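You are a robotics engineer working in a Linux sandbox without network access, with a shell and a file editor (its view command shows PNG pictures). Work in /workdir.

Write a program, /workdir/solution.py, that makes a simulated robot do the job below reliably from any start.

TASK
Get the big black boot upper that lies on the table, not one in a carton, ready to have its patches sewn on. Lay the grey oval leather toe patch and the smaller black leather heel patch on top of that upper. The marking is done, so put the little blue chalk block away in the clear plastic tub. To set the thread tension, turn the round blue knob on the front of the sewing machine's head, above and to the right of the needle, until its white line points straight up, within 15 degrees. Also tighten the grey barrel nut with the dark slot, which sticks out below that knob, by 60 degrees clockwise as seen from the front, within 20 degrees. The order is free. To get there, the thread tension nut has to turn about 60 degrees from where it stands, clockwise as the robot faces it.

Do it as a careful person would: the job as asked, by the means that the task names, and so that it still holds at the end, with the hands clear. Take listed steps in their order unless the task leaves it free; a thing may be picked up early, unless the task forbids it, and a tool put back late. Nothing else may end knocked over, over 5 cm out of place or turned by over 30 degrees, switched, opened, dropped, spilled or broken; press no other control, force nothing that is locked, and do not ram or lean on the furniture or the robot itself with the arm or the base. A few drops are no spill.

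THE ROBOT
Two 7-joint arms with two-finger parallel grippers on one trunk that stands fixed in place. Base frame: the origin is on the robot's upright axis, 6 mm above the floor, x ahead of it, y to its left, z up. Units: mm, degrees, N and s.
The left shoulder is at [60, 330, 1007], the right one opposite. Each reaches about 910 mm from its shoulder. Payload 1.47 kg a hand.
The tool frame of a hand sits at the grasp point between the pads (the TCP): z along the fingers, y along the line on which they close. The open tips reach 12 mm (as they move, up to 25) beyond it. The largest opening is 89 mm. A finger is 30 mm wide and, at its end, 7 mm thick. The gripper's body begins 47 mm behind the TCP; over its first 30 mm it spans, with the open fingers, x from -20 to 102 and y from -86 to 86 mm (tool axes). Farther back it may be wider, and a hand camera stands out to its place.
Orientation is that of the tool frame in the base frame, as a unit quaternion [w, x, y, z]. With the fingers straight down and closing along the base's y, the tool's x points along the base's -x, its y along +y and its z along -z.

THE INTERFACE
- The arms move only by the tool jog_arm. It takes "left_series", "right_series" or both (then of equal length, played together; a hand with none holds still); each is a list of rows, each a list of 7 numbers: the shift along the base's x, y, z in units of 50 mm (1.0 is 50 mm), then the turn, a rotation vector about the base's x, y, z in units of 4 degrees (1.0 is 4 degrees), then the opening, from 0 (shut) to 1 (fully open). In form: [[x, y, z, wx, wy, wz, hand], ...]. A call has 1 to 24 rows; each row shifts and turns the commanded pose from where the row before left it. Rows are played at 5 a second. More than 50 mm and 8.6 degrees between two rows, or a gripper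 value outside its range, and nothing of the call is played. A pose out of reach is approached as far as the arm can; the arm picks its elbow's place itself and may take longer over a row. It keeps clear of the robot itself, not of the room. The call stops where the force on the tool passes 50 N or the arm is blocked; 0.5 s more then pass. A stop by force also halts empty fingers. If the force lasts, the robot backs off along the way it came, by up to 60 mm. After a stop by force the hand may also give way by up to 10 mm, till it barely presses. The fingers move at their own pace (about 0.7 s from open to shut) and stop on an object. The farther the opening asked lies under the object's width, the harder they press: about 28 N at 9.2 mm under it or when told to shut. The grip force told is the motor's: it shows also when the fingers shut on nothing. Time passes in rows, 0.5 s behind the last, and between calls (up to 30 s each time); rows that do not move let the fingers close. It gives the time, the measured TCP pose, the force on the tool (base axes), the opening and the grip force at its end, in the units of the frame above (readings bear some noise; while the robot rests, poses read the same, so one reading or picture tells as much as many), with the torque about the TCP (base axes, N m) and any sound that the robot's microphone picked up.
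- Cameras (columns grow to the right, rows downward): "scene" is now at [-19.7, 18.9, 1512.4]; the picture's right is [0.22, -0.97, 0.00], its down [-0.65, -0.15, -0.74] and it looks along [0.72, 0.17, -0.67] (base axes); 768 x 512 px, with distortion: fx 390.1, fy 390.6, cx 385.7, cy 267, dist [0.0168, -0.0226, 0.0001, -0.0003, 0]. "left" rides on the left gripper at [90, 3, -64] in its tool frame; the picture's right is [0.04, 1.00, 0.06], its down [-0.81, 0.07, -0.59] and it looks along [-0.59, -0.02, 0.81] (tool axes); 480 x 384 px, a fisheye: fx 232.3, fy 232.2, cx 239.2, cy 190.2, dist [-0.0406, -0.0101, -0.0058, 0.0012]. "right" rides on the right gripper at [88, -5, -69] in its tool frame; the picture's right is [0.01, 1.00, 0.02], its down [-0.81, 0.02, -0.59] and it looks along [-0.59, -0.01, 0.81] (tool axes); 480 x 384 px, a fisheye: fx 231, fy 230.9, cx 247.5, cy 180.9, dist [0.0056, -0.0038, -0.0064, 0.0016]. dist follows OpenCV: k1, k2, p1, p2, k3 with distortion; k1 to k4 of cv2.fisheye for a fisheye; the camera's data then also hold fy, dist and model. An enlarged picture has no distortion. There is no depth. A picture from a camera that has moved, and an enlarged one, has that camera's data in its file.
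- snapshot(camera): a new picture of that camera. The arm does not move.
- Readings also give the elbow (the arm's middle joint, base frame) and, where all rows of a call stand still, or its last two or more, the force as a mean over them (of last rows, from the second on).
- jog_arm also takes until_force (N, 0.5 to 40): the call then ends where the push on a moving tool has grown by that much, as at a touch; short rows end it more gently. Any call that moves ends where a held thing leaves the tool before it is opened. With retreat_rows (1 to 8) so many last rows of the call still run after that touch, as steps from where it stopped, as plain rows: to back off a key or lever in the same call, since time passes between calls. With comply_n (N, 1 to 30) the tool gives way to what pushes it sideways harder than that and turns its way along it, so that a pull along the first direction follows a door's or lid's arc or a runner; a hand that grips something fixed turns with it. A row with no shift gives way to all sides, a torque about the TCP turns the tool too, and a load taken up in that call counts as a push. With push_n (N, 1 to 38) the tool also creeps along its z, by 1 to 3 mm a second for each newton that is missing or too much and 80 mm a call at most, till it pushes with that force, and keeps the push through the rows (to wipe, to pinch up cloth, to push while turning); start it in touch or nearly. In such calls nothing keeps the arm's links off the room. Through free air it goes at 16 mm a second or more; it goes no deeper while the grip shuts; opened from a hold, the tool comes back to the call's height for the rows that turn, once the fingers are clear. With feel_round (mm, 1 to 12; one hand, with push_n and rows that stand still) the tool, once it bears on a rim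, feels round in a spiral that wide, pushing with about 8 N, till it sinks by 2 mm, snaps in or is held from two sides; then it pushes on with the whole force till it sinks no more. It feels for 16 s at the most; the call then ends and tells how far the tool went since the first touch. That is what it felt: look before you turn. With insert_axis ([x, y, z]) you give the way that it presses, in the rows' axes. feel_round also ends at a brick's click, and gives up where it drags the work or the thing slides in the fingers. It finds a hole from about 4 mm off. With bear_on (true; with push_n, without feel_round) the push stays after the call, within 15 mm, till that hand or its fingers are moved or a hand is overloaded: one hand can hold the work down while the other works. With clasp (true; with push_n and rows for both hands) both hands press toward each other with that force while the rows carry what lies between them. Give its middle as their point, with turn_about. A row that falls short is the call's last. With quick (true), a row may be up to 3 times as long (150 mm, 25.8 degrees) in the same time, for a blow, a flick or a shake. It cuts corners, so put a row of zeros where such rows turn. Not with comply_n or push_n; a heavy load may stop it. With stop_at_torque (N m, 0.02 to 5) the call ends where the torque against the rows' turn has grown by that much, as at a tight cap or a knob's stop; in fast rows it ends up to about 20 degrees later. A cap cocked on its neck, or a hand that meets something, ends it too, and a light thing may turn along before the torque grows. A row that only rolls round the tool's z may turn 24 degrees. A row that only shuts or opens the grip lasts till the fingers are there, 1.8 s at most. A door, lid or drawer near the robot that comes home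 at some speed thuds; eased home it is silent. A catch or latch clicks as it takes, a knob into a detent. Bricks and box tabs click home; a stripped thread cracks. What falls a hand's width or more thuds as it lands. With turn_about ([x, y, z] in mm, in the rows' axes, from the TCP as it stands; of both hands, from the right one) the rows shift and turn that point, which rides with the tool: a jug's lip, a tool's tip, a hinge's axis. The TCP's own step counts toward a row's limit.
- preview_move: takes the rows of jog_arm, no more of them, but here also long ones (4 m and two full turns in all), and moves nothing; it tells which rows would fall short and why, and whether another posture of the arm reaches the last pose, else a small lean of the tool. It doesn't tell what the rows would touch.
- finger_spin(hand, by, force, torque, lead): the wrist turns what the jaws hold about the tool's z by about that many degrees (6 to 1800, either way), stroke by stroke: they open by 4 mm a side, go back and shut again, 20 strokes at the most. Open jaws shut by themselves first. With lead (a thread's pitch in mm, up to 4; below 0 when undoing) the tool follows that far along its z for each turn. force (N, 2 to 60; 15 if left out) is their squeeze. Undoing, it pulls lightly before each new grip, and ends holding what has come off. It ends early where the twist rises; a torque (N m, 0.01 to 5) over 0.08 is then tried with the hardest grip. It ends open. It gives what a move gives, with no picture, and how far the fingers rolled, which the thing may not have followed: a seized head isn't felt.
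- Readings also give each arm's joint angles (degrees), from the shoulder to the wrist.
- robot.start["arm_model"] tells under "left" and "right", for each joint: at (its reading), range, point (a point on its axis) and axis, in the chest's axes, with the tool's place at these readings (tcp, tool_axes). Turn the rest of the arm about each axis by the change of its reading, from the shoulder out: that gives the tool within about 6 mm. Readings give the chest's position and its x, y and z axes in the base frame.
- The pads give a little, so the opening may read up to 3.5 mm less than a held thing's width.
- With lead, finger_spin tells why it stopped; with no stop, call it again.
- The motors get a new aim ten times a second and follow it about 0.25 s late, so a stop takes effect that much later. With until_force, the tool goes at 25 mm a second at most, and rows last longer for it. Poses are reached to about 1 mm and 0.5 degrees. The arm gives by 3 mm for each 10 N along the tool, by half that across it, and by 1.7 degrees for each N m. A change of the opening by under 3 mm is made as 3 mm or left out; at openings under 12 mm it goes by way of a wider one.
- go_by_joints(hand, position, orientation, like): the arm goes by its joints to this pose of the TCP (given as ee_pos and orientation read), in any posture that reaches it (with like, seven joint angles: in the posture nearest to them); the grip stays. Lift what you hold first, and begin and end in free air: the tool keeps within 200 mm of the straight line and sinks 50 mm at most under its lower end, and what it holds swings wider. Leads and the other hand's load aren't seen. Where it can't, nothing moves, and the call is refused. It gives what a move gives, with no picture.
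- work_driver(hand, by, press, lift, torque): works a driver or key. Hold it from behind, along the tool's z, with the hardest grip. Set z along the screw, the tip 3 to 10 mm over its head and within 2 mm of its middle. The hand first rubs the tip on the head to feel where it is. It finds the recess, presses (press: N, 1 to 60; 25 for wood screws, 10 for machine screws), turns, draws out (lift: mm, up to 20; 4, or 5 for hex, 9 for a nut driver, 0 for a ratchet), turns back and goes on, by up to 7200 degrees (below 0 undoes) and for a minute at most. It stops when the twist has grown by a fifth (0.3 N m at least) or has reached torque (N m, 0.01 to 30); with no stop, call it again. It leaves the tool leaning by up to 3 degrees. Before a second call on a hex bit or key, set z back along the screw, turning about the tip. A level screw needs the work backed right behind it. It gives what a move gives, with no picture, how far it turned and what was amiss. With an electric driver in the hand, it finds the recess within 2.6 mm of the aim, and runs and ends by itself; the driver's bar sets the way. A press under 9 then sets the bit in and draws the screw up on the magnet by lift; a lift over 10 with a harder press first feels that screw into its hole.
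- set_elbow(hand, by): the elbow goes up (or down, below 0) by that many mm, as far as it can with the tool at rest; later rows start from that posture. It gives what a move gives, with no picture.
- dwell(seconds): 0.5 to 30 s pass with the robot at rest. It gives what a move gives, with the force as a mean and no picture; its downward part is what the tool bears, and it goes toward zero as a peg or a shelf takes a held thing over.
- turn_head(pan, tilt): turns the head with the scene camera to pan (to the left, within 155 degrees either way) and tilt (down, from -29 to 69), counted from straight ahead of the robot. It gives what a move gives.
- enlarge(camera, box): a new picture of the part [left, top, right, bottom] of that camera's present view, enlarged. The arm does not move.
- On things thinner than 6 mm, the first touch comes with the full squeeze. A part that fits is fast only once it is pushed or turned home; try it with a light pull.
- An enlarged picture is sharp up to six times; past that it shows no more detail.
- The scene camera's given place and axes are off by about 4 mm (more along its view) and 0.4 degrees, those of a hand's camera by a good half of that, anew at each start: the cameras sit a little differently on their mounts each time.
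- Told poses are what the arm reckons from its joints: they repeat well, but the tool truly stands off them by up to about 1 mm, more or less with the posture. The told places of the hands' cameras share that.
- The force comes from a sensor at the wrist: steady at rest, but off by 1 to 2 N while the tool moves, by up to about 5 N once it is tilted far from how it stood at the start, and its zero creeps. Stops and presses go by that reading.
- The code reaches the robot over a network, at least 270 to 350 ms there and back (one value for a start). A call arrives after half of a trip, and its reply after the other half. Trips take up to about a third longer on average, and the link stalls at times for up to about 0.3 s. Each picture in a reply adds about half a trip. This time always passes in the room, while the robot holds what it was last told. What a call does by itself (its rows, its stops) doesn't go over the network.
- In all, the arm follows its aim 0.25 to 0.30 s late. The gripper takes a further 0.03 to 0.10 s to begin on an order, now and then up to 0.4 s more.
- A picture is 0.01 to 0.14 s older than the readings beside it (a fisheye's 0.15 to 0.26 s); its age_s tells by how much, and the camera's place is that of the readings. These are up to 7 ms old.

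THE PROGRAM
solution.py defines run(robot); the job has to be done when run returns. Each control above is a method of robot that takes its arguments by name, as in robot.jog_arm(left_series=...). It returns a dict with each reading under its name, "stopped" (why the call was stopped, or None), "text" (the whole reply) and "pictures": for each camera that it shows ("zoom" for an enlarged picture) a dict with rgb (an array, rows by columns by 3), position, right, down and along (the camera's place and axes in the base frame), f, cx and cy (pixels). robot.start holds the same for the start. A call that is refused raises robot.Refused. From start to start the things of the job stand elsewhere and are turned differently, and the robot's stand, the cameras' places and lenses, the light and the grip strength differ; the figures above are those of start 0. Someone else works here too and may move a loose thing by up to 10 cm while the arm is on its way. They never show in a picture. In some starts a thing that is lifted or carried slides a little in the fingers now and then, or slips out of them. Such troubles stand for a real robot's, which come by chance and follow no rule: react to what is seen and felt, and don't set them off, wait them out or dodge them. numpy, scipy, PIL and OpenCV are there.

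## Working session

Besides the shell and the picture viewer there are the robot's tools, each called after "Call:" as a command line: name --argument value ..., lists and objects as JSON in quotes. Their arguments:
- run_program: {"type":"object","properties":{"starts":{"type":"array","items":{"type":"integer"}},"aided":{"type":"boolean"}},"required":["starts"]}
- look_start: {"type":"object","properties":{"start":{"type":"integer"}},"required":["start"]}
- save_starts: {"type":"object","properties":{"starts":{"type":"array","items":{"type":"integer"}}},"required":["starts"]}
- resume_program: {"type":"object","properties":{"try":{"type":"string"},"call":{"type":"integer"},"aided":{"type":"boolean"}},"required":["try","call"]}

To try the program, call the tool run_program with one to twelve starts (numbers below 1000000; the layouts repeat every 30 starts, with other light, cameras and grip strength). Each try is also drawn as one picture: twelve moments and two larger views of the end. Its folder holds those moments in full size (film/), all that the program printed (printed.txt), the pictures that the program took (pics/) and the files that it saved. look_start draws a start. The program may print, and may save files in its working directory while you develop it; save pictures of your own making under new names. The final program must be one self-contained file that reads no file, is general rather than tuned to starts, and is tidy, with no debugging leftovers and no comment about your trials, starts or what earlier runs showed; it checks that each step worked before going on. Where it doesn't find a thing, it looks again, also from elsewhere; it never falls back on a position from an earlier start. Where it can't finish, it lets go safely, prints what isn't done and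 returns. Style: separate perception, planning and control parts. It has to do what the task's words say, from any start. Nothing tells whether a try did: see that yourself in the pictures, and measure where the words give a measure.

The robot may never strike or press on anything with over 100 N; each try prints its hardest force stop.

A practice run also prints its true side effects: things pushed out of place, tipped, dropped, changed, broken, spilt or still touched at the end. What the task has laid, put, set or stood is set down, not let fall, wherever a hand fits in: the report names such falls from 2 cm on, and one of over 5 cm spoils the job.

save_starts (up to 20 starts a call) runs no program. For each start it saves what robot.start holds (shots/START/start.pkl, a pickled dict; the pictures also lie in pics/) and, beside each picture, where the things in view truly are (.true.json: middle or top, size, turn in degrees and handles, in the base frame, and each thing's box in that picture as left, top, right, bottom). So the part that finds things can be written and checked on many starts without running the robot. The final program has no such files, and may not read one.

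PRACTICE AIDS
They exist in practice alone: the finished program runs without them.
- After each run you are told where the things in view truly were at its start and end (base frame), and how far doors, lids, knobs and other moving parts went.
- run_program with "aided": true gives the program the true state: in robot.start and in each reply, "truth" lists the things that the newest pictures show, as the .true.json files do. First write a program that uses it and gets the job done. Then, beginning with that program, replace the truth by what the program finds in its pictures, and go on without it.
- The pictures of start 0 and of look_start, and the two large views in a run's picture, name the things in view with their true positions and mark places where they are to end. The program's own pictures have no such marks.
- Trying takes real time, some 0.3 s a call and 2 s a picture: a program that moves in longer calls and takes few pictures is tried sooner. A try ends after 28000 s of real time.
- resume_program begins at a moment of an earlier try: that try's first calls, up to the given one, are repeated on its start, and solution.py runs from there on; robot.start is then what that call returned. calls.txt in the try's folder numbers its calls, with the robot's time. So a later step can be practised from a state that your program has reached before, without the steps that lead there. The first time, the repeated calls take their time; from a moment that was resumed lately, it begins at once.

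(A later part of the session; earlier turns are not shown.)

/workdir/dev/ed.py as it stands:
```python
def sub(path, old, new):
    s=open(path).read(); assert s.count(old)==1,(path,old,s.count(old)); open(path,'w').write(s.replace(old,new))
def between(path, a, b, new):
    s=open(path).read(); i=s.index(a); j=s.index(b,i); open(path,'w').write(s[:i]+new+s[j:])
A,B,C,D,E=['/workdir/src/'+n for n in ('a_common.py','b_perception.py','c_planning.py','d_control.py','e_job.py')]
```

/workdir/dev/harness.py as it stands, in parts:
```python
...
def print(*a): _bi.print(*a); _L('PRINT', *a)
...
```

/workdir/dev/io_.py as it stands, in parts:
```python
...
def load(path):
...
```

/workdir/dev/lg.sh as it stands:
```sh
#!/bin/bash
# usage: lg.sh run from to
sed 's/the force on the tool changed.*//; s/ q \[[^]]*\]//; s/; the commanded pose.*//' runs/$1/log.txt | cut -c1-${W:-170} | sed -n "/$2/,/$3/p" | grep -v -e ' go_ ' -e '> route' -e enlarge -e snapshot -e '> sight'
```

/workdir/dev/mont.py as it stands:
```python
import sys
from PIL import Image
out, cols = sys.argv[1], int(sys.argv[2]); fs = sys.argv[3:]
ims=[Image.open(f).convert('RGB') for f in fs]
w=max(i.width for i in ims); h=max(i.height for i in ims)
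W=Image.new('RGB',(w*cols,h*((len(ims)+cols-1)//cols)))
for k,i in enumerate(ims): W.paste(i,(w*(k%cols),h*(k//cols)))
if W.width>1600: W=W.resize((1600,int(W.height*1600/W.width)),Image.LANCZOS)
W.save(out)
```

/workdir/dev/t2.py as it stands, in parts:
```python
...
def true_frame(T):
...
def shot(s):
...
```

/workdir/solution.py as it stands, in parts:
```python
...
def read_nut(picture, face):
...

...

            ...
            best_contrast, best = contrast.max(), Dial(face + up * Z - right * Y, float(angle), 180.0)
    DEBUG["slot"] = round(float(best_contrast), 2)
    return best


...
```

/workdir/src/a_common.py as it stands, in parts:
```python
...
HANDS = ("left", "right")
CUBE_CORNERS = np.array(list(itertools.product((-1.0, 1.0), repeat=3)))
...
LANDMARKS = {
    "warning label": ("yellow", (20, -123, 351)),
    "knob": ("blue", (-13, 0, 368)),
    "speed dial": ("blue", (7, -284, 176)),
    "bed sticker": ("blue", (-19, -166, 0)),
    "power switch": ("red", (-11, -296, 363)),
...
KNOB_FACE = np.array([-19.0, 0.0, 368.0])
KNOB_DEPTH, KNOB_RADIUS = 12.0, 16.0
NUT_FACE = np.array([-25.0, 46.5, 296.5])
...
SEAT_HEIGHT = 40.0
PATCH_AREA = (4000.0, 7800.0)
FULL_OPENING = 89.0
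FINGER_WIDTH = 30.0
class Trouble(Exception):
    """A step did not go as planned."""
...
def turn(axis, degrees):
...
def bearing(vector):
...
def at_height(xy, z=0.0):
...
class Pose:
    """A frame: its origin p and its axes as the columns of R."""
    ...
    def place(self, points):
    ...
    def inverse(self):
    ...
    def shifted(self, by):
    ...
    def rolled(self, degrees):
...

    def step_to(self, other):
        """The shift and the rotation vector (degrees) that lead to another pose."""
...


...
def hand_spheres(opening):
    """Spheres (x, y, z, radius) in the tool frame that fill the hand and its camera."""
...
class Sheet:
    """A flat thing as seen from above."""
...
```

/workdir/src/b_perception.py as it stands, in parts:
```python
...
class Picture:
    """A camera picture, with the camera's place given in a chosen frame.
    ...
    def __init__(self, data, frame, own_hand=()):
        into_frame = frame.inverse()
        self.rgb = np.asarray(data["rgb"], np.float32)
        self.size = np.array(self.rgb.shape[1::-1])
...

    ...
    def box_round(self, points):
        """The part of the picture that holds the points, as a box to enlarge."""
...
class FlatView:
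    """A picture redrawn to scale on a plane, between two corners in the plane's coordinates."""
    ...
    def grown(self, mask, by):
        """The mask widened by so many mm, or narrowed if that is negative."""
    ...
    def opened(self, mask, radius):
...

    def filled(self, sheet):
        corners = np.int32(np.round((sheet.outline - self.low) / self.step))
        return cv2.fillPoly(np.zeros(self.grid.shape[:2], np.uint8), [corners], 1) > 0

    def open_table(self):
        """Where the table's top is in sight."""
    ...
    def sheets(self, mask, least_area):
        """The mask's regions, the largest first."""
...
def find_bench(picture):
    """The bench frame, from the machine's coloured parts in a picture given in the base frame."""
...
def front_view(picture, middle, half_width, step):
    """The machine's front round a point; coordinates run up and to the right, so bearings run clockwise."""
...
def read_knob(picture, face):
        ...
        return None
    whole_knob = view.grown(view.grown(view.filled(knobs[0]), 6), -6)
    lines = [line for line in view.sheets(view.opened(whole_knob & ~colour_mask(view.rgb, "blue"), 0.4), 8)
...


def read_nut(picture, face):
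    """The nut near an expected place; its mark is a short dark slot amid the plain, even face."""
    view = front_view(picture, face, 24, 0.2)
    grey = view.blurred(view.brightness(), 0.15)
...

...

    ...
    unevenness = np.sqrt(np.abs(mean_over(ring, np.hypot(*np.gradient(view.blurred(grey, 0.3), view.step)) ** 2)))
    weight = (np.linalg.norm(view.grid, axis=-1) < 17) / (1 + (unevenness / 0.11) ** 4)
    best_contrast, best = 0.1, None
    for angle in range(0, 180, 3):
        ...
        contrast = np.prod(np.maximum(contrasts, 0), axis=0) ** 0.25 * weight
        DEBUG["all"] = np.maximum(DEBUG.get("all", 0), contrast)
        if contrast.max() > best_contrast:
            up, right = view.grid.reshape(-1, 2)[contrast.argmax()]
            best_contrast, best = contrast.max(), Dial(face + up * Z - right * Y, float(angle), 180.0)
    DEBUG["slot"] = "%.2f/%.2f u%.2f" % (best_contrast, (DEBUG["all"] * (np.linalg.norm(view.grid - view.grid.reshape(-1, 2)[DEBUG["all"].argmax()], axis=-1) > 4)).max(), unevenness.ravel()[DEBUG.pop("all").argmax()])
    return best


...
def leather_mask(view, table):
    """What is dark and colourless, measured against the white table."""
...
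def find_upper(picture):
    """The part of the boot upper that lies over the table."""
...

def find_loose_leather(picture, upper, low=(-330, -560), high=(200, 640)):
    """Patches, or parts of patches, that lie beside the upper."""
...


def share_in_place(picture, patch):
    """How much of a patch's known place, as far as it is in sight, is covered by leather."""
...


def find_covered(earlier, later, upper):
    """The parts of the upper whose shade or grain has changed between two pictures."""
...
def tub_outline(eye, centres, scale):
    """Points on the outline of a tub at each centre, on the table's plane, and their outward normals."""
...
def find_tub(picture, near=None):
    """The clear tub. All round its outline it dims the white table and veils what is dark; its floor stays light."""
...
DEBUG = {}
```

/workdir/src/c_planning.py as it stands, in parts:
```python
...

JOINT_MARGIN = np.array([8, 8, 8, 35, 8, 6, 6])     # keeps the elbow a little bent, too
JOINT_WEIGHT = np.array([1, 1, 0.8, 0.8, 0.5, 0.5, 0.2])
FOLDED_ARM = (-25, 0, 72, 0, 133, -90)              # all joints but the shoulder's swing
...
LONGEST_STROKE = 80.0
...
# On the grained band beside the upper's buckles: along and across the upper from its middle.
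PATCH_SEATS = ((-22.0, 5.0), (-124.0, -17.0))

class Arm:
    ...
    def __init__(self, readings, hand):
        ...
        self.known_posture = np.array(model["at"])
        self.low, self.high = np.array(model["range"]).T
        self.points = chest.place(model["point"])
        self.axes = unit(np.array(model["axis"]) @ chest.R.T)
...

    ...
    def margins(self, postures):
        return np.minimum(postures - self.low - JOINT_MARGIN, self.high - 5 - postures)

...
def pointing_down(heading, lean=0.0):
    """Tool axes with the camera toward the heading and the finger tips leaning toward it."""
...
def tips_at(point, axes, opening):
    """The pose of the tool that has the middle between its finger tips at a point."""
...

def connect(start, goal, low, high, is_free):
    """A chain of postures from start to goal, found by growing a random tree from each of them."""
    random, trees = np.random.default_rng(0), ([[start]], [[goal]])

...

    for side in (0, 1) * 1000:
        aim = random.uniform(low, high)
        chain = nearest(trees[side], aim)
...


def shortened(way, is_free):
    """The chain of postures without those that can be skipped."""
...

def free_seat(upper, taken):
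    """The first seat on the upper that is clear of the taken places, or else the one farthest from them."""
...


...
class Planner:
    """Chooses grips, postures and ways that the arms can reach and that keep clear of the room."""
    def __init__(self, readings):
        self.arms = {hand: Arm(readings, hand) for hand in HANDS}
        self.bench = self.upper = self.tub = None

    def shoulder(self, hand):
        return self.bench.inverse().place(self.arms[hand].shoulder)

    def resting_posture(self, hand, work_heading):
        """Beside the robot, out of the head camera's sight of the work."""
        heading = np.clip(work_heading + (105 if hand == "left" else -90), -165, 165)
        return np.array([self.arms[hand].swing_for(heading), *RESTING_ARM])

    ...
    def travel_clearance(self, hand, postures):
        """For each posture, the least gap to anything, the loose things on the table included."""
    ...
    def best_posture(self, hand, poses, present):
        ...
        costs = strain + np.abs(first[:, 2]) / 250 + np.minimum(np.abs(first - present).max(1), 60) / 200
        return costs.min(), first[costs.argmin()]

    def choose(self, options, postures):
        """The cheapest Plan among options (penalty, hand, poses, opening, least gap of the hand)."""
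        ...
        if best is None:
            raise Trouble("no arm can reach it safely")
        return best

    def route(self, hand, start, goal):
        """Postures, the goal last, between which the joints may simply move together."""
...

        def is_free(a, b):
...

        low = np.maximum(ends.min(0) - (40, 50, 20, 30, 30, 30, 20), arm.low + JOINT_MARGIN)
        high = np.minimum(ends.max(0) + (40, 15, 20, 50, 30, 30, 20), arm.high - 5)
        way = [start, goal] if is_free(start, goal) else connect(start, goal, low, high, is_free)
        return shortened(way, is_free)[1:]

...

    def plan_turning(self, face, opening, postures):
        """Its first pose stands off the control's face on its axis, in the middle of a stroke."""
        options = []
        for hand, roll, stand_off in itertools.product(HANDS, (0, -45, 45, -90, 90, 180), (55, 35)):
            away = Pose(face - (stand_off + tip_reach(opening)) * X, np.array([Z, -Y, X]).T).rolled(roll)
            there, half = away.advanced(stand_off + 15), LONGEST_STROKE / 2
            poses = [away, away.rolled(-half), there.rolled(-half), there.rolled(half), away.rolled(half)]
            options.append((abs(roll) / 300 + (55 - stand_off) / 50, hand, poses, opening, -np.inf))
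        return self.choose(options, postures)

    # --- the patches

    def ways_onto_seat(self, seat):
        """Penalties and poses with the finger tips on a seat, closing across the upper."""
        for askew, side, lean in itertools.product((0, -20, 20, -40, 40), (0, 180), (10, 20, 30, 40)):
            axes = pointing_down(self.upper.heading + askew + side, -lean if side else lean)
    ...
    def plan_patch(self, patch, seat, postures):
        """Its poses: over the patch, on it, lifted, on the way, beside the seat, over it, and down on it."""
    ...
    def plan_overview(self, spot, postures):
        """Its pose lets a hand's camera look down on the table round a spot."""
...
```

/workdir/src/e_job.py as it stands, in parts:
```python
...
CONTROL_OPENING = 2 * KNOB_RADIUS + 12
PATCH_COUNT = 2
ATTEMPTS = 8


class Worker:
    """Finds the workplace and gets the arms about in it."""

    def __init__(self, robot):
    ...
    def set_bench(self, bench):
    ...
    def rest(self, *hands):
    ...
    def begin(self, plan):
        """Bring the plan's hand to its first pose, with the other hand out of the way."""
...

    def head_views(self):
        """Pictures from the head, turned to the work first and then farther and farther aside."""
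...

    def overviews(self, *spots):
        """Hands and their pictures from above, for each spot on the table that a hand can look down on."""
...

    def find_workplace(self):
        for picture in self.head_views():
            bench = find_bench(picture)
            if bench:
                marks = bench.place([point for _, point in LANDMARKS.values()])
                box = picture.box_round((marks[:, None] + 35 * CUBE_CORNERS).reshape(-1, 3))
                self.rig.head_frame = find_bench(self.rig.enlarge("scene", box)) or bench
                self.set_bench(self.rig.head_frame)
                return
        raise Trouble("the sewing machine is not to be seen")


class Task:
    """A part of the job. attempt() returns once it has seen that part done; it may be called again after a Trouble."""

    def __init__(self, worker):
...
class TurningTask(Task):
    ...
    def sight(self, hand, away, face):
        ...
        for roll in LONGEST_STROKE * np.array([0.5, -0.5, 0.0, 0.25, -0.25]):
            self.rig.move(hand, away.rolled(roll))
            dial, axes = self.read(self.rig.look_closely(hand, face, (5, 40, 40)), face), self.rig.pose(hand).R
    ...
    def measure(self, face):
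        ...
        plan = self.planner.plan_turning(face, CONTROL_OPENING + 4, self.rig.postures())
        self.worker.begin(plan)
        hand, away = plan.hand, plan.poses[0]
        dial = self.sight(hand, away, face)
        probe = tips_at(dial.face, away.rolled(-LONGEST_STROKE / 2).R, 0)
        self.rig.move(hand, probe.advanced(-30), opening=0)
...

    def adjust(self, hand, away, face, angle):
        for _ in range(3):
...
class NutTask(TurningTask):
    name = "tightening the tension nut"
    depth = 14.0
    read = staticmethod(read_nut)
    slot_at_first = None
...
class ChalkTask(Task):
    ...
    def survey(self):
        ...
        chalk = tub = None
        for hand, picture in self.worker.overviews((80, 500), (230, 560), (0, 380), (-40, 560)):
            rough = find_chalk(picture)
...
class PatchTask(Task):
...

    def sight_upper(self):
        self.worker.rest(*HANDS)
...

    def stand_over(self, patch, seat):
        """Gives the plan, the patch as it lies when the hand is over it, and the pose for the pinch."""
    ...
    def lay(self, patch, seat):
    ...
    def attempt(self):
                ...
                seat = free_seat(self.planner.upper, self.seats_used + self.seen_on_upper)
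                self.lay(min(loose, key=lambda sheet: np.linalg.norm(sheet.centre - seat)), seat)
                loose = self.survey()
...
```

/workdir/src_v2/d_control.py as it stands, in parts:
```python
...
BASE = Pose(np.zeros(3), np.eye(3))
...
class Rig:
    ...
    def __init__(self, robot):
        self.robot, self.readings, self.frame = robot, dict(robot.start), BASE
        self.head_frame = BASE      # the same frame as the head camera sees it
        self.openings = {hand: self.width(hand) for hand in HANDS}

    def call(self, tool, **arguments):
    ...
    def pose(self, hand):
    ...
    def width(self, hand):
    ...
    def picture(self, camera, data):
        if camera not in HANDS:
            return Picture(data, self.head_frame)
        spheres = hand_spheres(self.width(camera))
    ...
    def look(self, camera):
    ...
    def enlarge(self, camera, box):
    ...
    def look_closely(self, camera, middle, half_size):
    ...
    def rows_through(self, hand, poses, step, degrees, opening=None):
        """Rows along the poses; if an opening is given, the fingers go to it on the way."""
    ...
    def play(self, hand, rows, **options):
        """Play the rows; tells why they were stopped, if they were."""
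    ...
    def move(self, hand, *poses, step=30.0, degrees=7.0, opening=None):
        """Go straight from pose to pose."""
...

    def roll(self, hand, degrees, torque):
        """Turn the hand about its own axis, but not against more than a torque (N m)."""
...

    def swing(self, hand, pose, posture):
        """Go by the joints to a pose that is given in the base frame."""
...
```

```bash
cd /workdir && python3 - <<'EE'
import sys; sys.path.insert(0,'dev')
from ed import *
sub(B,"axis=-1) < 17) / (1 + (unevenness / 0.11) ** 4)","axis=-1) < 15) / (1 + (unevenness / 0.095) ** 4)")
sub(B,"front_view(picture, face, 24, 0.2)","front_view(picture, face, 22, 0.2)")
sub(B,"best_contrast, best = 0.1, None","best_contrast, best = 0.13, None")
sub(B,'''        DEBUG["all"] = np.maximum(DEBUG.get("all", 0), contrast)\n''','')
between(B,'    DEBUG["slot"] =','    return best\n','    DEBUG["slot"] = round(float(best_contrast), 2)\n')
between(B,'def find_loose_leather(','def share_in_place','''def find_loose_leather(picture, upper):
    """Patches, or parts of patches, that lie beside the upper and not too far aside of the camera."""
    view = FlatView(picture, (-330, picture.eye[1] - 370), (200, picture.eye[1] + 370), 1.2)
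    table = view.open_table()
    if not table.any():
        return []
    loose = leather_mask(view, table) & table & ~view.grown(view.filled(upper), 4)
    return [sheet for sheet in view.sheets(view.opened(loose, 8), 800) if sheet.area < 2 * PATCH_AREA[1]]


''')
sub(A,'''    def step_to(self, other):''','''    def swung(self, pivot, axis, degrees):
        rotation = turn(axis, degrees)
        return Pose(pivot + rotation @ (self.p - pivot), rotation @ self.R)

    def step_to(self, other):''')

sub(C,'''JOINT_MARGIN = np.array([8, 8, 8, 35, 8, 6, 6])     # keeps the elbow a little bent, too
''','''JOINT_MARGINS = np.array([(8, 8, 8, 35, 8, 6, 6),       # the elbow is to be neither straight
                          (5, 5, 5, 62, 5, 5, 5)])      # nor folded up
''')
sub(C,'''        self.low, self.high = np.array(model["range"]).T
''','''        self.low, self.high = np.array(model["range"]).T + JOINT_MARGINS * [[1], [-1]]
''')
sub(C,"np.minimum(postures - self.low - JOINT_MARGIN, self.high - 5 - postures)","np.minimum(postures - self.low, self.high - postures)")
sub(C,"arm.low + JOINT_MARGIN)","arm.low)")
sub(C,"arm.high - 5)","arm.high)")
sub(C,'''def connect(start, goal, low, high, is_free):''','''def connect(start, goal, random_posture, is_free):''')
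sub(C,"    random, trees = np.random.default_rng(0), ([[start]], [[goal]])","    trees = ([[start]], [[goal]])")
sub(C,"aim = random.uniform(low, high)","aim = random_posture()")
sub(C,'''        way = [start, goal] if is_free(start, goal) else connect(start, goal, low, high, is_free)
        return shortened(way, is_free)[1:]''','''        if is_free(start, goal):
            return [goal]
        return shortened(connect(start, goal, lambda: self.random.uniform(low, high), is_free), is_free)[1:]''')
sub(C,'''        self.bench = self.upper = self.tub = None
''','''        self.bench = self.upper = self.tub = None
        self.random = np.random.default_rng(0)
        self.last_plan, self.failed_plans = None, []

    def note_failure(self):
        """Makes postures like that of the last plan dearer, so that a step is tried in other ways, too."""
        if self.last_plan:
            self.failed_plans.append(self.last_plan)
''')
sub(C,'''        return costs.min(), first[costs.argmin()]''','''        for plan in self.failed_plans:
            costs += 0.4 * (plan.hand == hand) * (np.abs(first - plan.posture).max(1) < 15)
        return costs.min(), first[costs.argmin()]''')
sub(C,'''            raise Trouble("no arm can reach it safely")
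''','''            raise Trouble("no arm can reach it safely")
        self.last_plan = best
''')
between(C,'    def plan_turning(','    # --- the patches','''    def plan_turning(self, face, opening, postures):
        """Its first pose has the finger tips on the dial's axis, off its face, in the middle of a stroke.

        The fingers may lean along their pads, which still lie flat on the dial then.
        """
        options, half = [], LONGEST_STROKE / 2
        for hand, roll, lean, stand_off in itertools.product(HANDS, range(-135, 181, 45), (0, 15, 28), (55, 35)):
            axes = turn(X, roll) @ pointing_down(0, 90 + lean)
            away, there = (tips_at(face + depth * X, axes, opening) for depth in (-stand_off, 15))
            poses = [away, away.swung(face, X, -half), there.swung(face, X, -half),
                     there.swung(face, X, half), away.swung(face, X, half)]
            options.append((abs(roll) / 300 + lean / 50 + (55 - stand_off) / 50, hand, poses, opening, -np.inf))
        return self.choose(options, postures)

''')

sub(D,'''        self.head_frame = BASE      # the same frame as the head camera sees it
''','')
sub(D,"Picture(data, self.head_frame)","Picture(data, self.frame)")
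between(D,'    def roll(self','    def swing(self','''    def twist(self, hand, pivot, axis, degrees, torque):
        """Turn the hand about an axis, but not against more than a torque (N m)."""
        arc = [self.pose(hand).swung(pivot, axis, angle) for angle in np.linspace(0, degrees, int(abs(degrees) / 5) + 2)]
        self.play(hand, self.rows_through(hand, arc[1:], 30, 6), stop_at_torque=torque)

''')

between(E,'    def head_views(self):','    def overviews(','')
between(E,'    def find_workplace(self):','class Task:','''    def find_workplace(self):
        """Find the sewing machine, looking round if need be."""
        for aside, tilt in ((0, 42), (-25, 35), (25, 35), (-70, 40), (70, 40)):
            self.rig.call("turn_head", pan=float(np.clip(self.work_heading + aside, -150, 150)), tilt=tilt)
            picture = self.rig.look("scene")
            bench = find_bench(picture)
            if bench:
                marks = bench.place([point for _, point in LANDMARKS.values()])
                box = picture.box_round((marks[:, None] + 35 * CUBE_CORNERS).reshape(-1, 3))
                self.set_bench(find_bench(self.rig.enlarge("scene", box)) or bench)
                return
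        raise Trouble("the sewing machine is not to be seen")


''')
sub(E,"self.rig.move(hand, away.rolled(roll))","self.rig.move(hand, away.swung(face, X, roll))")
between(E,'        probe = tips_at(dial.face','    def adjust(','''        axes = self.rig.pose(hand).R
        leading_corner = np.round(np.clip(4 * axes[0, 0], -1, 1)) * FINGER_WIDTH / 2 * axes[:, 0]
        probe = tips_at(dial.face - leading_corner, axes, 0)
        self.rig.move(hand, probe.shifted(-30 * X), opening=0)
        if not self.rig.creep(hand, probe.shifted(25 * X), step=3.0):
            raise Trouble("it is not to be felt")
        touch = self.rig.pose(hand)
        self.rig.move(hand, touch.shifted(-20 * X))
        return hand, away.shifted(dial.face - face), replace(dial, face=dial.face + (touch.p - probe.p) * X)

    def stroke(self, hand, away, face, degrees):
        """Take the dial between the finger tips, turn it and let go."""
        degrees = float(np.clip(degrees, -LONGEST_STROKE, LONGEST_STROKE))
        grip = tips_at(face + self.depth * X, turn(X, -degrees / 2) @ away.R, 2 * KNOB_RADIUS)
        self.rig.move(hand, grip.shifted(-(self.depth + 18) * X), opening=CONTROL_OPENING)
        if self.rig.creep(hand, grip):
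            raise Trouble("the fingers met something beside it")
        try:
            self.rig.set_fingers(hand, 0)
            if not 15 < self.rig.width(hand) < CONTROL_OPENING - 5:
                raise Trouble("the fingers missed it")
            self.rig.twist(hand, face, X, degrees, torque=1.2)
        finally:
            self.rig.set_fingers(hand, CONTROL_OPENING)
        self.rig.move(hand, away.swung(face, X, degrees / 2), step=20)

''')
sub(E,"    depth = 14.0\n","    depth = 12.0\n")
between(E,'    def sight_upper(self):','    def stand_over(','''    def inspect_upper(self):
        """Finds the upper, notes a patch that has come to lie on it, and gives the picture."""
        for hand, picture in self.worker.overviews(*UPPER_SPOTS):
            upper = find_upper(picture)
            if upper:
                middle = at_height(upper.centre - (40, 20), SEAT_HEIGHT / 2)
                earlier, self.close_up = self.close_up, self.rig.look_closely(hand, middle, (130, 130, SEAT_HEIGHT / 2))
                if earlier:
                    self.seen_on_upper += [sheet.centre for sheet in find_covered(earlier, self.close_up, upper)[:1]]
                self.planner.upper = upper
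                return picture
        raise Trouble("the boot upper is not to be seen")

    def survey(self):
        """Patches that lie beside the upper; there are none once both have been seen on it."""
        loose = find_loose_leather(self.inspect_upper(), self.planner.upper)
        if loose:
            return loose
        for _, picture in self.worker.overviews(*PATCH_SPOTS):
            loose = find_loose_leather(picture, self.planner.upper)
            if loose or len(self.seen_on_upper) >= PATCH_COUNT:
                return loose
        raise Trouble("a patch is to be seen neither on the upper nor beside it")

    def sight_patch(self, hand, near):
        loose = find_loose_leather(self.rig.look(hand), self.planner.upper)
        if not loose:
            raise Trouble("the patch is no longer where it was")
        return nearest_patch(loose, near)

''')
sub(E,"self.lay(min(loose, key=lambda sheet: np.linalg.norm(sheet.centre - seat)), seat)","self.lay(nearest_patch(loose, seat), seat)")
sub(E,"overviews((80, 500), (230, 560), (0, 380), (-40, 560))","overviews(*CHALK_SPOTS)")
sub(E,'ATTEMPTS = 8\n','''ATTEMPTS = 8
# Parts of the table to look down on, one after the other.
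CHALK_SPOTS = ((80, 500), (230, 560), (0, 380), (-40, 560))
UPPER_SPOTS = ((-20, 400), (-20, 250), (60, 520))
PATCH_SPOTS = ((-80, -160), (-160, -340), (-80, 60))
''')
sub(C,'''def free_seat(''','''def nearest_patch(sheets, place):
    """The sheet nearest to a place; scraps come after whole patches."""
    return min(sheets, key=lambda sheet: (sheet.area < PATCH_AREA[0] / 2, np.linalg.norm(sheet.centre - place)))


def free_seat(''')
EE
cat > dev/t8.py <<'E'
import sys; sys.path.insert(0,'dev')
from t2 import *
from io_ import load
def campose(d): return Pose(np.array(d['position']),np.array([d['right'],d['down'],d['along']]).T)
for run in sys.argv[1:]:
    s=int(run.split('start')[1]); d,T,F=shot(s); I=F.inverse()
    tool=Pose(np.array(d['left_ee_pos']),Rotation.from_quat(np.roll(d['left_orientation'],-1)).as_matrix()); tool_in_cam=campose(d['pictures']['left']).inverse()@tool
    for f in sorted(glob.glob(f'{run}/pics/*left.png'))[1:]:
        data=load(f); pic=Picture(data,F)
        if pic.eye[2]>400 and pic.eye[1]>300:
            sp=hand_spheres(89); pic=Picture(data,F,np.c_[(I@campose(data)@tool_in_cam).place(sp[:,:3]),sp[:,3]]); u=find_upper(pic)
            print(f,pic.eye,u.centre,round(u.heading,1),int(u.area),[(l.centre,int(l.area)) for l in find_loose_leather(pic,u)]); break
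E
python3 dev/t8.py runs/018_start*; python3 dev/t2.py 0 2 10 15 | grep -e knob -e nut -e TROUBLE
```

```text
runs/018_start1/pics/095_left.png [-47. 497. 434.] [ 41. 221.] 18.7 93760 [(array([173., 544.]), 1070)]
runs/018_start10/pics/082_left.png [-45. 496. 440.] [ 38. 221.] 17.2 95116 []
runs/018_start15/pics/066_left.png [-50. 497. 435.] [ 40. 223.] 18.6 90496 []
runs/018_start2/pics/171_left.png [-51. 499. 437.] [ 42. 218.] 18.5 91930 []
runs/018_start5/pics/297_left.png [-57. 506. 434.] [ 46. 222.] 20.6 88098 []
runs/018_start6/pics/100_left.png [-52. 499. 433.] [ 42. 219.] 19.1 90622 [(array([158., 471.]), 1117)]
0 knob left [ 57.  31.   0. 100.  68. -66. -45.] (h0 l90) (h-90 l90) 2 0.9s
0 nut right [ 54.  33.   0. 114.  59. -71. -28.] (h0 l90) (h-90 l90) 4 1.5sTraceback (most recent call last):
  File "/workdir/dev/t2.py", line 35, in <module>
    if s==0: print(seats, P.arms['left'].pose_at(P.resting_posture('left',0,True)).p)
                                                 ~~~~~~~~~~~~~~~~~^^^^^^^^^^^^^^^
TypeError: Planner.resting_posture() takes 3 positional arguments but 4 were given
```

```bash
cd /workdir && sed -i '/if s==0: print(seats/d' dev/t2.py && python3 dev/t2.py 0 2 10 15 | grep -e knob -e nut -e TROUBLE; python3 dev/mont.py pics/m1.png 3 runs/018_start1/pics/095_left.png runs/018_start6/pics/100_left.png runs/018_start15/pics/066_left.png runs/018_start2/pics/171_left.png runs/018_start5/pics/297_left.png runs/018_start10/pics/082_left.png; W=150 dev/lg.sh 018_start2 'plan_overview' 'find_upper' | grep -v ' jog' | head -50; grep -h -e find_covered -e share_in -e find_height runs/018_start{1,2,5,6,10}/log.txt | cut -c1-150 | sed 's/(0..s)//; s/Sheet//g; s/np.float32//' | tr -d '\n' | sed 's/find_covered \[\]/\n/g'
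```

```text
0 knob left [ 57.  31.   0. 100.  68. -66. -45.] (h0 l90) (h-90 l90) 2 1.0s
0 nut right [ 54.  33.   0. 114.  59. -71. -28.] (h0 l90) (h-90 l90) 4 1.6s
2 knob TROUBLE no arm can reach it safely 1.7s
2 nut TROUBLE no arm can reach it safely 1.7s
2 heel TROUBLE no arm can reach it safely 6.6s
2 toe TROUBLE no arm can reach it safely 4.4s
10 knob left [ 71.  26.   0.  92. -98.  76.  74.] (h-90 l90) (h-90 l90) 2 0.9s
10 nut left [ 74.  54.   0.  71.  82. -79. -54.] (h0 l90) (h-90 l90) 3 1.1s
10 heel TROUBLE no arm can reach it safely 6.6s
10 toe TROUBLE no arm can reach it safely 3.6s
15 knob TROUBLE no arm can reach it safely 1.7s
15 nut TROUBLE no arm can reach it safely 1.7s
15 heel TROUBLE no arm can reach it safely 6.7s
15 toe TROUBLE no arm can reach it safely 4.2s
15 TROUBLE the tub is out of reach
  > plan_overview Plan(left q[-97. -24.   0. 130.  36.  54. -68.] Pose([-80. 500. 330.] z[ 0.62  0.   -0.79] x[0.79 0.   0.62]) .. Pose([-80. 500. 330
  > find_chalk Chalk([147.3 473.4  13.2] h155 [26.3 15.9 26.3]) (0.2s) 
  > find_chalk Chalk([144.9 472.5  14.3] h155 [28.6 17.2 28.6]) (0.1s) 
  > find_tub Tub([ 34.3 558. ] 1.028) (0.9s) {'tub': 0.82}
  > find_tub Tub([ 33.3 556.1] 1.027) (0.5s) {'tub': 0.84}
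  > survey Chalk([144.9 472.5  14.3] h155 [28.6 17.2 28.6]) (2.0s) 
  > plan_chalk_grip Plan(left q[-70.  35.   0.  79.   0.  66. -49.] Pose([144.9 472.5 135. ] z[ 0.  0. -1.] x[ 0.91 -0.42  0.  ]) .. Pose([144.9 472.5
     TRUE clear tub [ 64.7 529.5  39.1] {'yaw': -8.0, 'tilt': 0} 
     TRUE clear tub [ 85.6 510.7  39.1] {'yaw': -9.0, 'tilt': 0} 
  > find_chalk Chalk([143.3 473.9  14.4] h-25 [28.9 17.4 28.9]) (0.1s) 
     TRUE blue chalk holder [145.1 473.6  14.1] {'yaw': 22.0, 'tilt': 0} 
  > take [left, Chalk([-0.   0.4 24.8] h0 [28.9 17.4 28.9])] (0.3s) 
     TRUE blue chalk holder [145.8 472.9 111.1] {'yaw': 22.0, 'tilt': 0} 
  > plan_chalk_release [[Pose([ 33.1 556.5 135.4] z[ 0.  0. -1.] x[0.8  0.59 0.  ])], [Pose([ 33.1 556.5 135.4] z[ 0.  0. -1.] x[0.8  0.59 0.  ]), Pos
     TRUE blue chalk holder [ 34.8 557.5 111.1] {'yaw': 83.0, 'tilt': 0} 
  > find_tub None (0.5s) {'tub': 0.27}
     TRUE blue chalk holder [-29.7 509.1 140.1] {'yaw': 83.0, 'tilt': 0} 
  > find_tub Tub([ 86.4 510.4] 1.024) (0.9s) {'tub': 0.98}
  > find_tub Tub([ 86.3 510.3] 1.028) (0.5s) {'tub': 0.98}
  > check_tub Tub([ 86.3 510.3] 1.028) (2.0s) 
  > plan_chalk_release [[Pose([ 86.2 510.7 135.4] z[ 0.  0. -1.] x[0.87 0.5  0.  ])], [Pose([ 86.2 510.7 135.4] z[ 0.  0. -1.] x[0.87 0.5  0.  ]), Pos
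     TRUE blue chalk holder [ 88.5 510.7 110.1] {'yaw': 76.0, 'tilt': 0} 
     TRUE blue chalk holder [ 87.8 511.4 110.1] {'yaw': 76.0, 'tilt': 0} 
  > find_tub Tub([ 86.4 510.7] 1.022) (0.6s) {'tub': 0.98}
  > check_tub Tub([ 86.4 510.7] 1.022) (0.6s) 
     TRUE blue chalk holder [ 88.5 512.1 111.1] {'yaw': 76.0, 'tilt': 0} 
  > carry_to_tub [Pose([ 86.2 511.  135.4] z[ 0.  0. -1.] x[0.87 0.5  0.  ]), Pose([ 86.2 511.  113.4] z[ 0.  0. -1.] x[0.87 0.5  0.  ]), Pose([ 86.2 
     TRUE blue chalk holder [ 87.8 512.8  26.1] {'yaw': 76.0, 'tilt': 0} 
     TRUE blue chalk holder [ 88.5 512.1  18.1] {'yaw': 76.0, 'tilt': 0} 
  > plan_overview Plan(left q[-97. -24.   0. 130.  36.  54. -68.] Pose([-80. 500. 330.] z[ 0.62  0.   -0.79] x[0.79 0.   0.62]) .. Pose([-80. 500. 330
  > find_chalk Chalk([ 89.8 512.1  13.2] h31 [26.4 15.9 26.4]) (0.2s) 
  > find_chalk Chalk([ 88.3 511.   14.3] h29 [28.7 17.3 28.7]) (0.1s) 
  > find_tub Tub([ 85.  511.1] 1.020) (0.8s) {'tub': 0.97}
  > find_tub Tub([ 84.1 510.2] 1.024) (0.5s) {'tub': 0.98}
  > survey Chalk([ 88.3 511.   14.3] h29 [28.7 17.3 28.7]) (1.8s) 
  > attempt None (6.7s) 
175 turn_head {'pan': 56.0, 'tilt': 42}
  > find_upper Sheet([ 40.1 227.7] h16 a95692) (0.2s) 
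  > share_in_place 0.99    > share_in_place 0.08    > find_height 49.00  {'height': (0.5325228)}  > find_covered [([  6.7 220. ] h62 a4859)]    > share_in_place 1.00    > share_in_place 0.15    > find_height 28.00  {'height': (0.7245706)}  > find_covered [([-91.5 193.5] h74 a9548), ([ 46.5 300.7] h14 a2556), ([-12.1 226.1] h65 a1983)]    > share_in_place 0.99    > share_in_place 0.08    > find_height 50.00  {'height': (0.73980075)}  > find_covered [([ 28.2 216.6] h9 a1540)]    > share_in_place 0.98    > share_in_place 0.11    > find_height 30.00  {'height': (0.68417835)}  > find_covered [([-83.6 157.6] h-75 a7822)]    > share_in_place 1.00    > share_in_place 0.08    > find_height 45.00  {'height': (0.5324071)}  > find_covered [([  3.3 207. ] h52 a4313)]    > share_in_place 1.00    > share_in_place 0.14    > find_height 28.00  {'height': (0.46454725)}  > find_covered [([-95.1 180.1] h-45 a7761)]    > share_in_place 0.99    > share_in_place 0.08    > find_height 55.00  {'height': (0.6891642)}  > find_covered [([  9.2 228. ] h59 a5392)]    > share_in_place 1.00    > share_in_place 0.15    > find_height 29.00  {'height': (0.6953149)}  > find_covered [([-92.4 169.1] h-77 a7750)]    > share_in_place 0.97    > share_in_place 0.09    > find_height 42.00  {'height': (0.5894809)}  > find_covered [([-11.3 225.8] h-80 a6184)]    > share_in_place 0.99    > share_in_place 0.17    > find_height 27.00  {'height': (0.5788237)}  > find_covered [([-94.7 198.4] h-31 a7170)]  
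```

View /workdir/pics/m1.png

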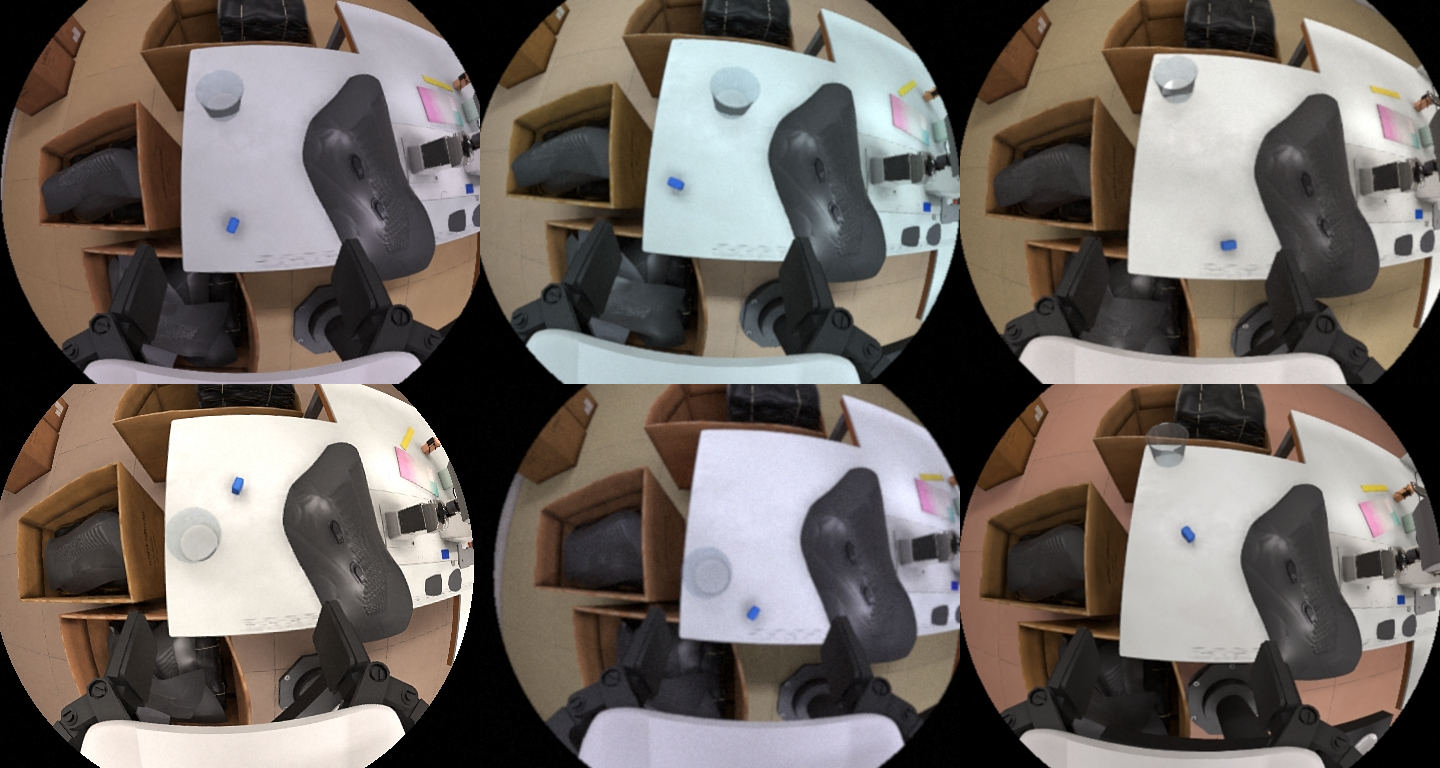

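```bash
cd /workdir && python3 -c "
import pickle;d=pickle.load(open('shots/0/start.pkl','rb'));print(d['arm_model']['left'])"; grep -n -B8 -A3 'TRUE clear tub \[ 64' runs/018_start2/log.txt | cut -c1-150
```

```text
{'at': [56.36, -18.28, -20.07, 79.71, -6.9, 117.38, -146.2], 'range': [[-175.0, 175.0], [-116.0, 118.0], [-175.0, 175.0], [-3.0, 181.0], [-175.0, 175.0], [-95.0, 178.0], [-175.0, 175.0]], 'point': [[60.0, 330.0, 0.0], [60.0, 330.0, 0.0], [9.1, 406.5, 278.2], [50.0, 377.5, 293.7], [278.1, 234.9, 519.4], [278.1, 234.9, 519.4], [341.0, 192.3, 422.3]], 'axis': [[0.0, 0.0, -1.0], [0.8326, 0.5539, 0.0], [0.1737, -0.2611, -0.9495], [0.6015, 0.7916, -0.1077], [-0.7362, 0.4969, -0.4594], [0.5599, 0.8286, -0.0009], [0.001, 0.0004, 1.0]], 'slides': [False, False, False, False, False, False, False], 'tcp': [340.9, 192.2, 272.5], 'tool_axes': [[-1.0, 0.0042, 0.001], [0.0042, 1.0, -0.0005], [-0.001, -0.0004, -1.0]]}
224-145 snapshot {'camera': 'left'}
225-146 enlarge {'camera': 'left', 'box': [152, 108, 237, 196]}
226-  > find_tub Tub([ 33.3 556.1] 1.027) (0.5s) {'tub': 0.84}
227-  > sight_tub Tub([ 33.3 556.1] 1.027) (1.4s) 
228-  > survey Chalk([144.9 472.5  14.3] h155 [28.6 17.2 28.6]) (2.0s) 
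229-  > plan_chalk_grip Plan(left q[-70.  35.   0.  79.   0.  66. -49.] Pose([144.9 472.5 135. ] z[ 0.  0. -1.] x[ 0.91 -0.42  0.  ]) .. Pose([144.9 4
230-  > route [[-70.2  34.9   0.   79.    0.   66.1 -48.8]] (0.0s) 
231-147 t=251 go_ l [145.2 472.3 135.2] F [0.4, -0.4, -0.1] w 88.8 q [-69  35  -2  78   1  67 -49]  
232:     TRUE clear tub [ 64.7 529.5  39.1] {'yaw': -8.0, 'tilt': 0} 
233-148 t=253 jog l [144.4 472.4 134.8] F [-0.1, -0.1, 0.2] w 41.3 q [-69  34  -2  80   1  65 -49]  
234-     TRUE clear tub [ 85.6 510.7  39.1] {'yaw': -9.0, 'tilt': 0} 
235-149 t=256 jog l [144.5 472.5  83.9] F [0.2, -0.1, 0.4] w 41.3 q [-69  38  -2  83   1  59 -50] {'until_force': 4.0} 
```

```bash
cd /workdir && python3 - <<'EE'
import sys; sys.path.insert(0,'dev')
from ed import *
sub(C,"(5, 5, 5, 62, 5, 5, 5)","(5, 5, 5, 17, 5, 5, 5)")
sub(B,'''def find_loose_leather(picture, upper):
    """Patches, or parts of patches, that lie beside the upper and not too far aside of the camera."""''','''def find_loose_leather(picture, upper, tub):
    """Patches, or parts of patches, beside the upper. The tub, whose wall mirrors dark things, is left out."""''')
sub(B,'''view.filled(upper), 4)
    return [sheet''','''view.filled(upper), 4)
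    if tub:
        loose &= ~view.filled(tub_outline(picture.eye, tub.centre, tub.scale)[0])
    return [sheet''')
sub(B,'''    def filled(self, sheet):
        corners = np.int32(np.round((sheet.outline - self.low) / self.step))''','''    def filled(self, outline):
        corners = np.int32(np.round((outline - self.low) / self.step))''')
s=open(B).read()
for a in ('knobs[0]','upper','patch'): s=s.replace('filled(%s)'%a,'filled(%s.outline)'%a)
open(B,'w').write(s)
sub(E,'''    def survey(self):
        """Patches that lie''','''    def loose_in(self, picture):
        return find_loose_leather(picture, self.planner.upper, self.planner.tub)

    def survey(self):
        """Patches that lie''')
sub(E,"find_loose_leather(self.inspect_upper(), self.planner.upper)","self.loose_in(self.inspect_upper())")
sub(E,"loose = find_loose_leather(picture, self.planner.upper)","loose = self.loose_in(picture)")
sub(E,"find_loose_leather(self.rig.look(hand), self.planner.upper)","self.loose_in(self.rig.look(hand))")
sub(E,'''        self.worker.begin(plan)
        hand, grip = plan.hand, plan.poses[1]
''','''        self.worker.begin(replace(plan, opening=FULL_OPENING))
        hand, grip = plan.hand, plan.poses[1]
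        tub = find_tub(self.rig.look(hand))
        if tub and np.linalg.norm(tub.centre - self.planner.tub.centre) > 15:
            raise Trouble("the tub is no longer where it was")
        self.rig.set_fingers(hand, plan.opening)
''')
sub(C,"PATCH_SEATS = ((-22.0, 5.0), (-124.0, -17.0))","PATCH_SEATS = ((-26.0, 13.0), (-124.0, -8.0))")
EE
python3 dev/t2.py 0 2 10 15 | grep -e knob -e nut -e TROUBLE -e heel -e toe
cat > dev/t9.py <<'E'
# planner on made-up stands
import sys; sys.path.insert(0,'dev')
from t2 import *
from multiprocessing import Pool
D=pickle.load(open('runs/009_start0/data.pkl','rb')); upper=find_upper(Picture(D['scene'],true_frame(D['truth'])))
d,T,F0=shot(0)
def one(a):
    x,y,yaw=a
    F=Pose(np.array([x,y,-760.]),turn(Z,-yaw)).inverse(); P=Planner(d); P.bench=F; P.upper=upper
    wh=bearing(F.place((0,190,0))); rest={h:P.resting_posture(h,wh) for h in HANDS}; out=[]
    def show(n,f):
        try:
            p=f(); P.route(p.hand,rest[p.hand],p.posture); out.append(p.hand[0]+('%d'%np.degrees(np.arccos(min(1,p.poses[0].R[0,2]))) if n in('knob','nut') else ''))
        except Trouble as e: out.append(n.upper()+'!'+str(e)[:9])
    show('knob',lambda:P.plan_turning(KNOB_FACE,48,rest)); show('nut',lambda:P.plan_turning(NUT_FACE,48,rest))
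    for n,yy,seat in (('heel',-78,(9,229)),('toe',-230,(-83,180))): show(n,lambda:P.plan_patch(Sheet(None,np.array([-104.,yy]),90,5000),np.array(seat),rest))
    for n,sp in (('oc',CHALK_SPOTS[0]),('ou',UPPER_SPOTS[0]),('op',PATCH_SPOTS[0])): show(n,lambda:P.plan_overview(np.array(sp,float),rest))
    return a,out,[int(P.travel_clearance(h,rest[h][None])[0]) for h in HANDS]
if __name__=='__main__':
    A=[(x,y,yaw) for x in (-550,-630,-720,-780) for y in (-60,40,240) for yaw in (-25,0,25,55)]
    with Pool(4) as p:
        for r in p.map(one,A): print(r[0],*r[1],r[2] if min(r[2])<15 else '')
E
nproc; python3 - <<'E'
import sys; sys.path.insert(0,'dev')
from t2 import *
print([(s,*np.int32(shot(s)[2].inverse().p[:2]).tolist(),round(bearing(shot(s)[2].R[:,0]))) for s in range(20)])
E
OMP_NUM_THREADS=1 python3 dev/t9.py
```

```text
0 knob left [ 57.  31.   0. 100.  68. -66. -45.] (h0 l90) (h-90 l90) 2 0.9s
0 nut left [ 54.  32.   0. 116.  59. -71. -28.] (h0 l90) (h-90 l90) 4 0.9s
0 heel left [  18.   58.   50.   56.  -41.   81. -122.] (h180 l0) (h176 l20) 2 3.6s
0 toe right [ -39.   21.   50.  112.  -19.   56. -160.] (h180 l0) (h-164 l10) 2 2.0s
2 knob left [ 25.  -9.   0. 153.  75. -79. -35.] (h0 l90) (h-90 l90) 3 1.8s
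2 nut left [ 70.  25. -50. 138. 104. -76.  62.] (h118 l90) (h125 l108) 3 2.1s
2 heel left [  46.   -2.  -50.  130.   -2.   52. -137.] (h180 l0) (h176 l20) 3 6.6s
2 toe left [  50.   27.  -50.  103.   24.   61. -142.] (h180 l0) (h-164 l10) 3 2.4s
10 knob left [ 71.  26.   0.  92. -98.  76.  74.] (h-90 l90) (h-90 l90) 2 0.9s
10 nut left [  70.   23.    0.  106. -101.   77.   86.] (h-90 l90) (h-90 l90) 3 0.9s
10 heel right [   6.   -4.    0.  135.   -0.   48. -153.] (h156 l0) (h156 l10) 2 4.5s
10 toe right [ 10.   0. -25. 131.   0.  49. 150.] (h-168 l0) (h-124 l10) 1 3.5s
15 knob left [ -2. -15.  25. 162.  79. -77. -29.] (h0 l90) (h-90 l90) 3 2.0s
15 nut left [ 69.  22. -50. 148. 106. -78.  69.] (h118 l90) (h125 l108) 3 1.9s
15 heel left [-62. -12.  50. 139.  12.  49.  32.] (h-0 l0) (h156 l10) 4 8.6s
15 toe left [  49.   19.  -50.  115.   18.   54. -138.] (h180 l0) (h-164 l10) 3 3.2s
2
[(0, -676, 45, 1), (1, -669, 39, -1), (2, -710, 28, 46), (3, -713, 66, 5), (4, -741, 119, -2), (5, -663, 25, -5), (6, -678, 25, 4), (7, -651, 20, -2), (8, -670, 95, 2), (9, -670, 117, 2), (10, -562, 236, 3), (11, -661, 95, 0), (12, -672, 91, -6), (13, -633, 25, 4), (14, -598, 67, 5), (15, -698, 28, 52), (16, -683, 63, -1), (17, -684, 68, 6), (18, -600, 77, 1), (19, -617, 60, 0)]
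(-550, -60, -25) l0 l0 r TOE!no arm ca l l l 
(-550, -60, 0) r0 r0 r l l l l 
(-550, -60, 25) r0 r0 HEEL!no arm ca r l l l 
(-550, -60, 55) r0 r0 HEEL!no arm ca r l l r 
(-550, 40, -25) l0 l0 l TOE!no arm ca l r l 
(-550, 40, 0) l0 r0 r r l r l 
(-550, 40, 25) r0 r0 r r l l l 
(-550, 40, 55) r0 r0 HEEL!no arm ca r l l l 
(-550, 240, -25) l0 l0 HEEL!no arm ca TOE!no arm ca r r r 
(-550, 240, 0) l0 l0 r r r r r 
(-550, 240, 25) l0 l0 l r l r r 
(-550, 240, 55) r0 r0 l l l r l 
(-630, -60, -25) l0 l0 r r l l l 
(-630, -60, 0) r0 r0 l l l l l 
(-630, -60, 25) r0 r0 l l l l l 
(-630, -60, 55) r0 NUT!no arm ca HEEL!no arm ca TOE!no arm ca l l r 
(-630, 40, -25) l0 l0 r r l l l 
(-630, 40, 0) l0 l0 l r l l l 
(-630, 40, 25) r0 r0 l l l l l 
(-630, 40, 55) r0 r0 HEEL!no arm ca l l l r 
(-630, 240, -25) r28 l0 r r r r r 
(-630, 240, 0) l0 l0 r r l r r 
(-630, 240, 25) r0 r0 l r l r r 
(-630, 240, 55) r0 r0 l l l r l 
(-720, -60, -25) r0 l0 r r l l l 
(-720, -60, 0) l0 l0 l r l l l 
(-720, -60, 25) l0 l0 l l l l r 
(-720, -60, 55) l28 l28 HEEL!no arm ca l l l r 
(-720, 40, -25) r0 r0 r r l l l 
(-720, 40, 0) r0 l0 r r l l l 
(-720, 40, 25) l0 l0 l l l l l 
(-720, 40, 55) l0 l28 HEEL!no arm ca l l l r 
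(-720, 240, -25) r0 r14 r r l r r 
(-720, 240, 0) r0 r0 r r l r r 
(-720, 240, 25) r0 r0 r TOE!no arm ca l l r 
(-720, 240, 55) l0 l0 l l l l l 
(-780, -60, -25) r0 r0 r r OC!no arm ca l l 
(-780, -60, 0) l0 l0 l r l l l 
(-780, -60, 25) l0 l0 l l l l r 
(-780, -60, 55) l14 l28 l l l l r 
(-780, 40, -25) r0 r0 r r l l r 
(-780, 40, 0) r0 l0 HEEL!no arm ca r l l l 
(-780, 40, 25) l0 l0 l TOE!no arm ca l l l 
(-780, 40, 55) l0 l28 l l l l l 
(-780, 240, -25) r0 r0 r r l r r 
(-780, 240, 0) r0 r0 r r l l r 
(-780, 240, 25) r0 r0 HEEL!no arm ca TOE!no arm ca l l r 
(-780, 240, 55) l0 l0 l TOE!no arm ca l l l 
```

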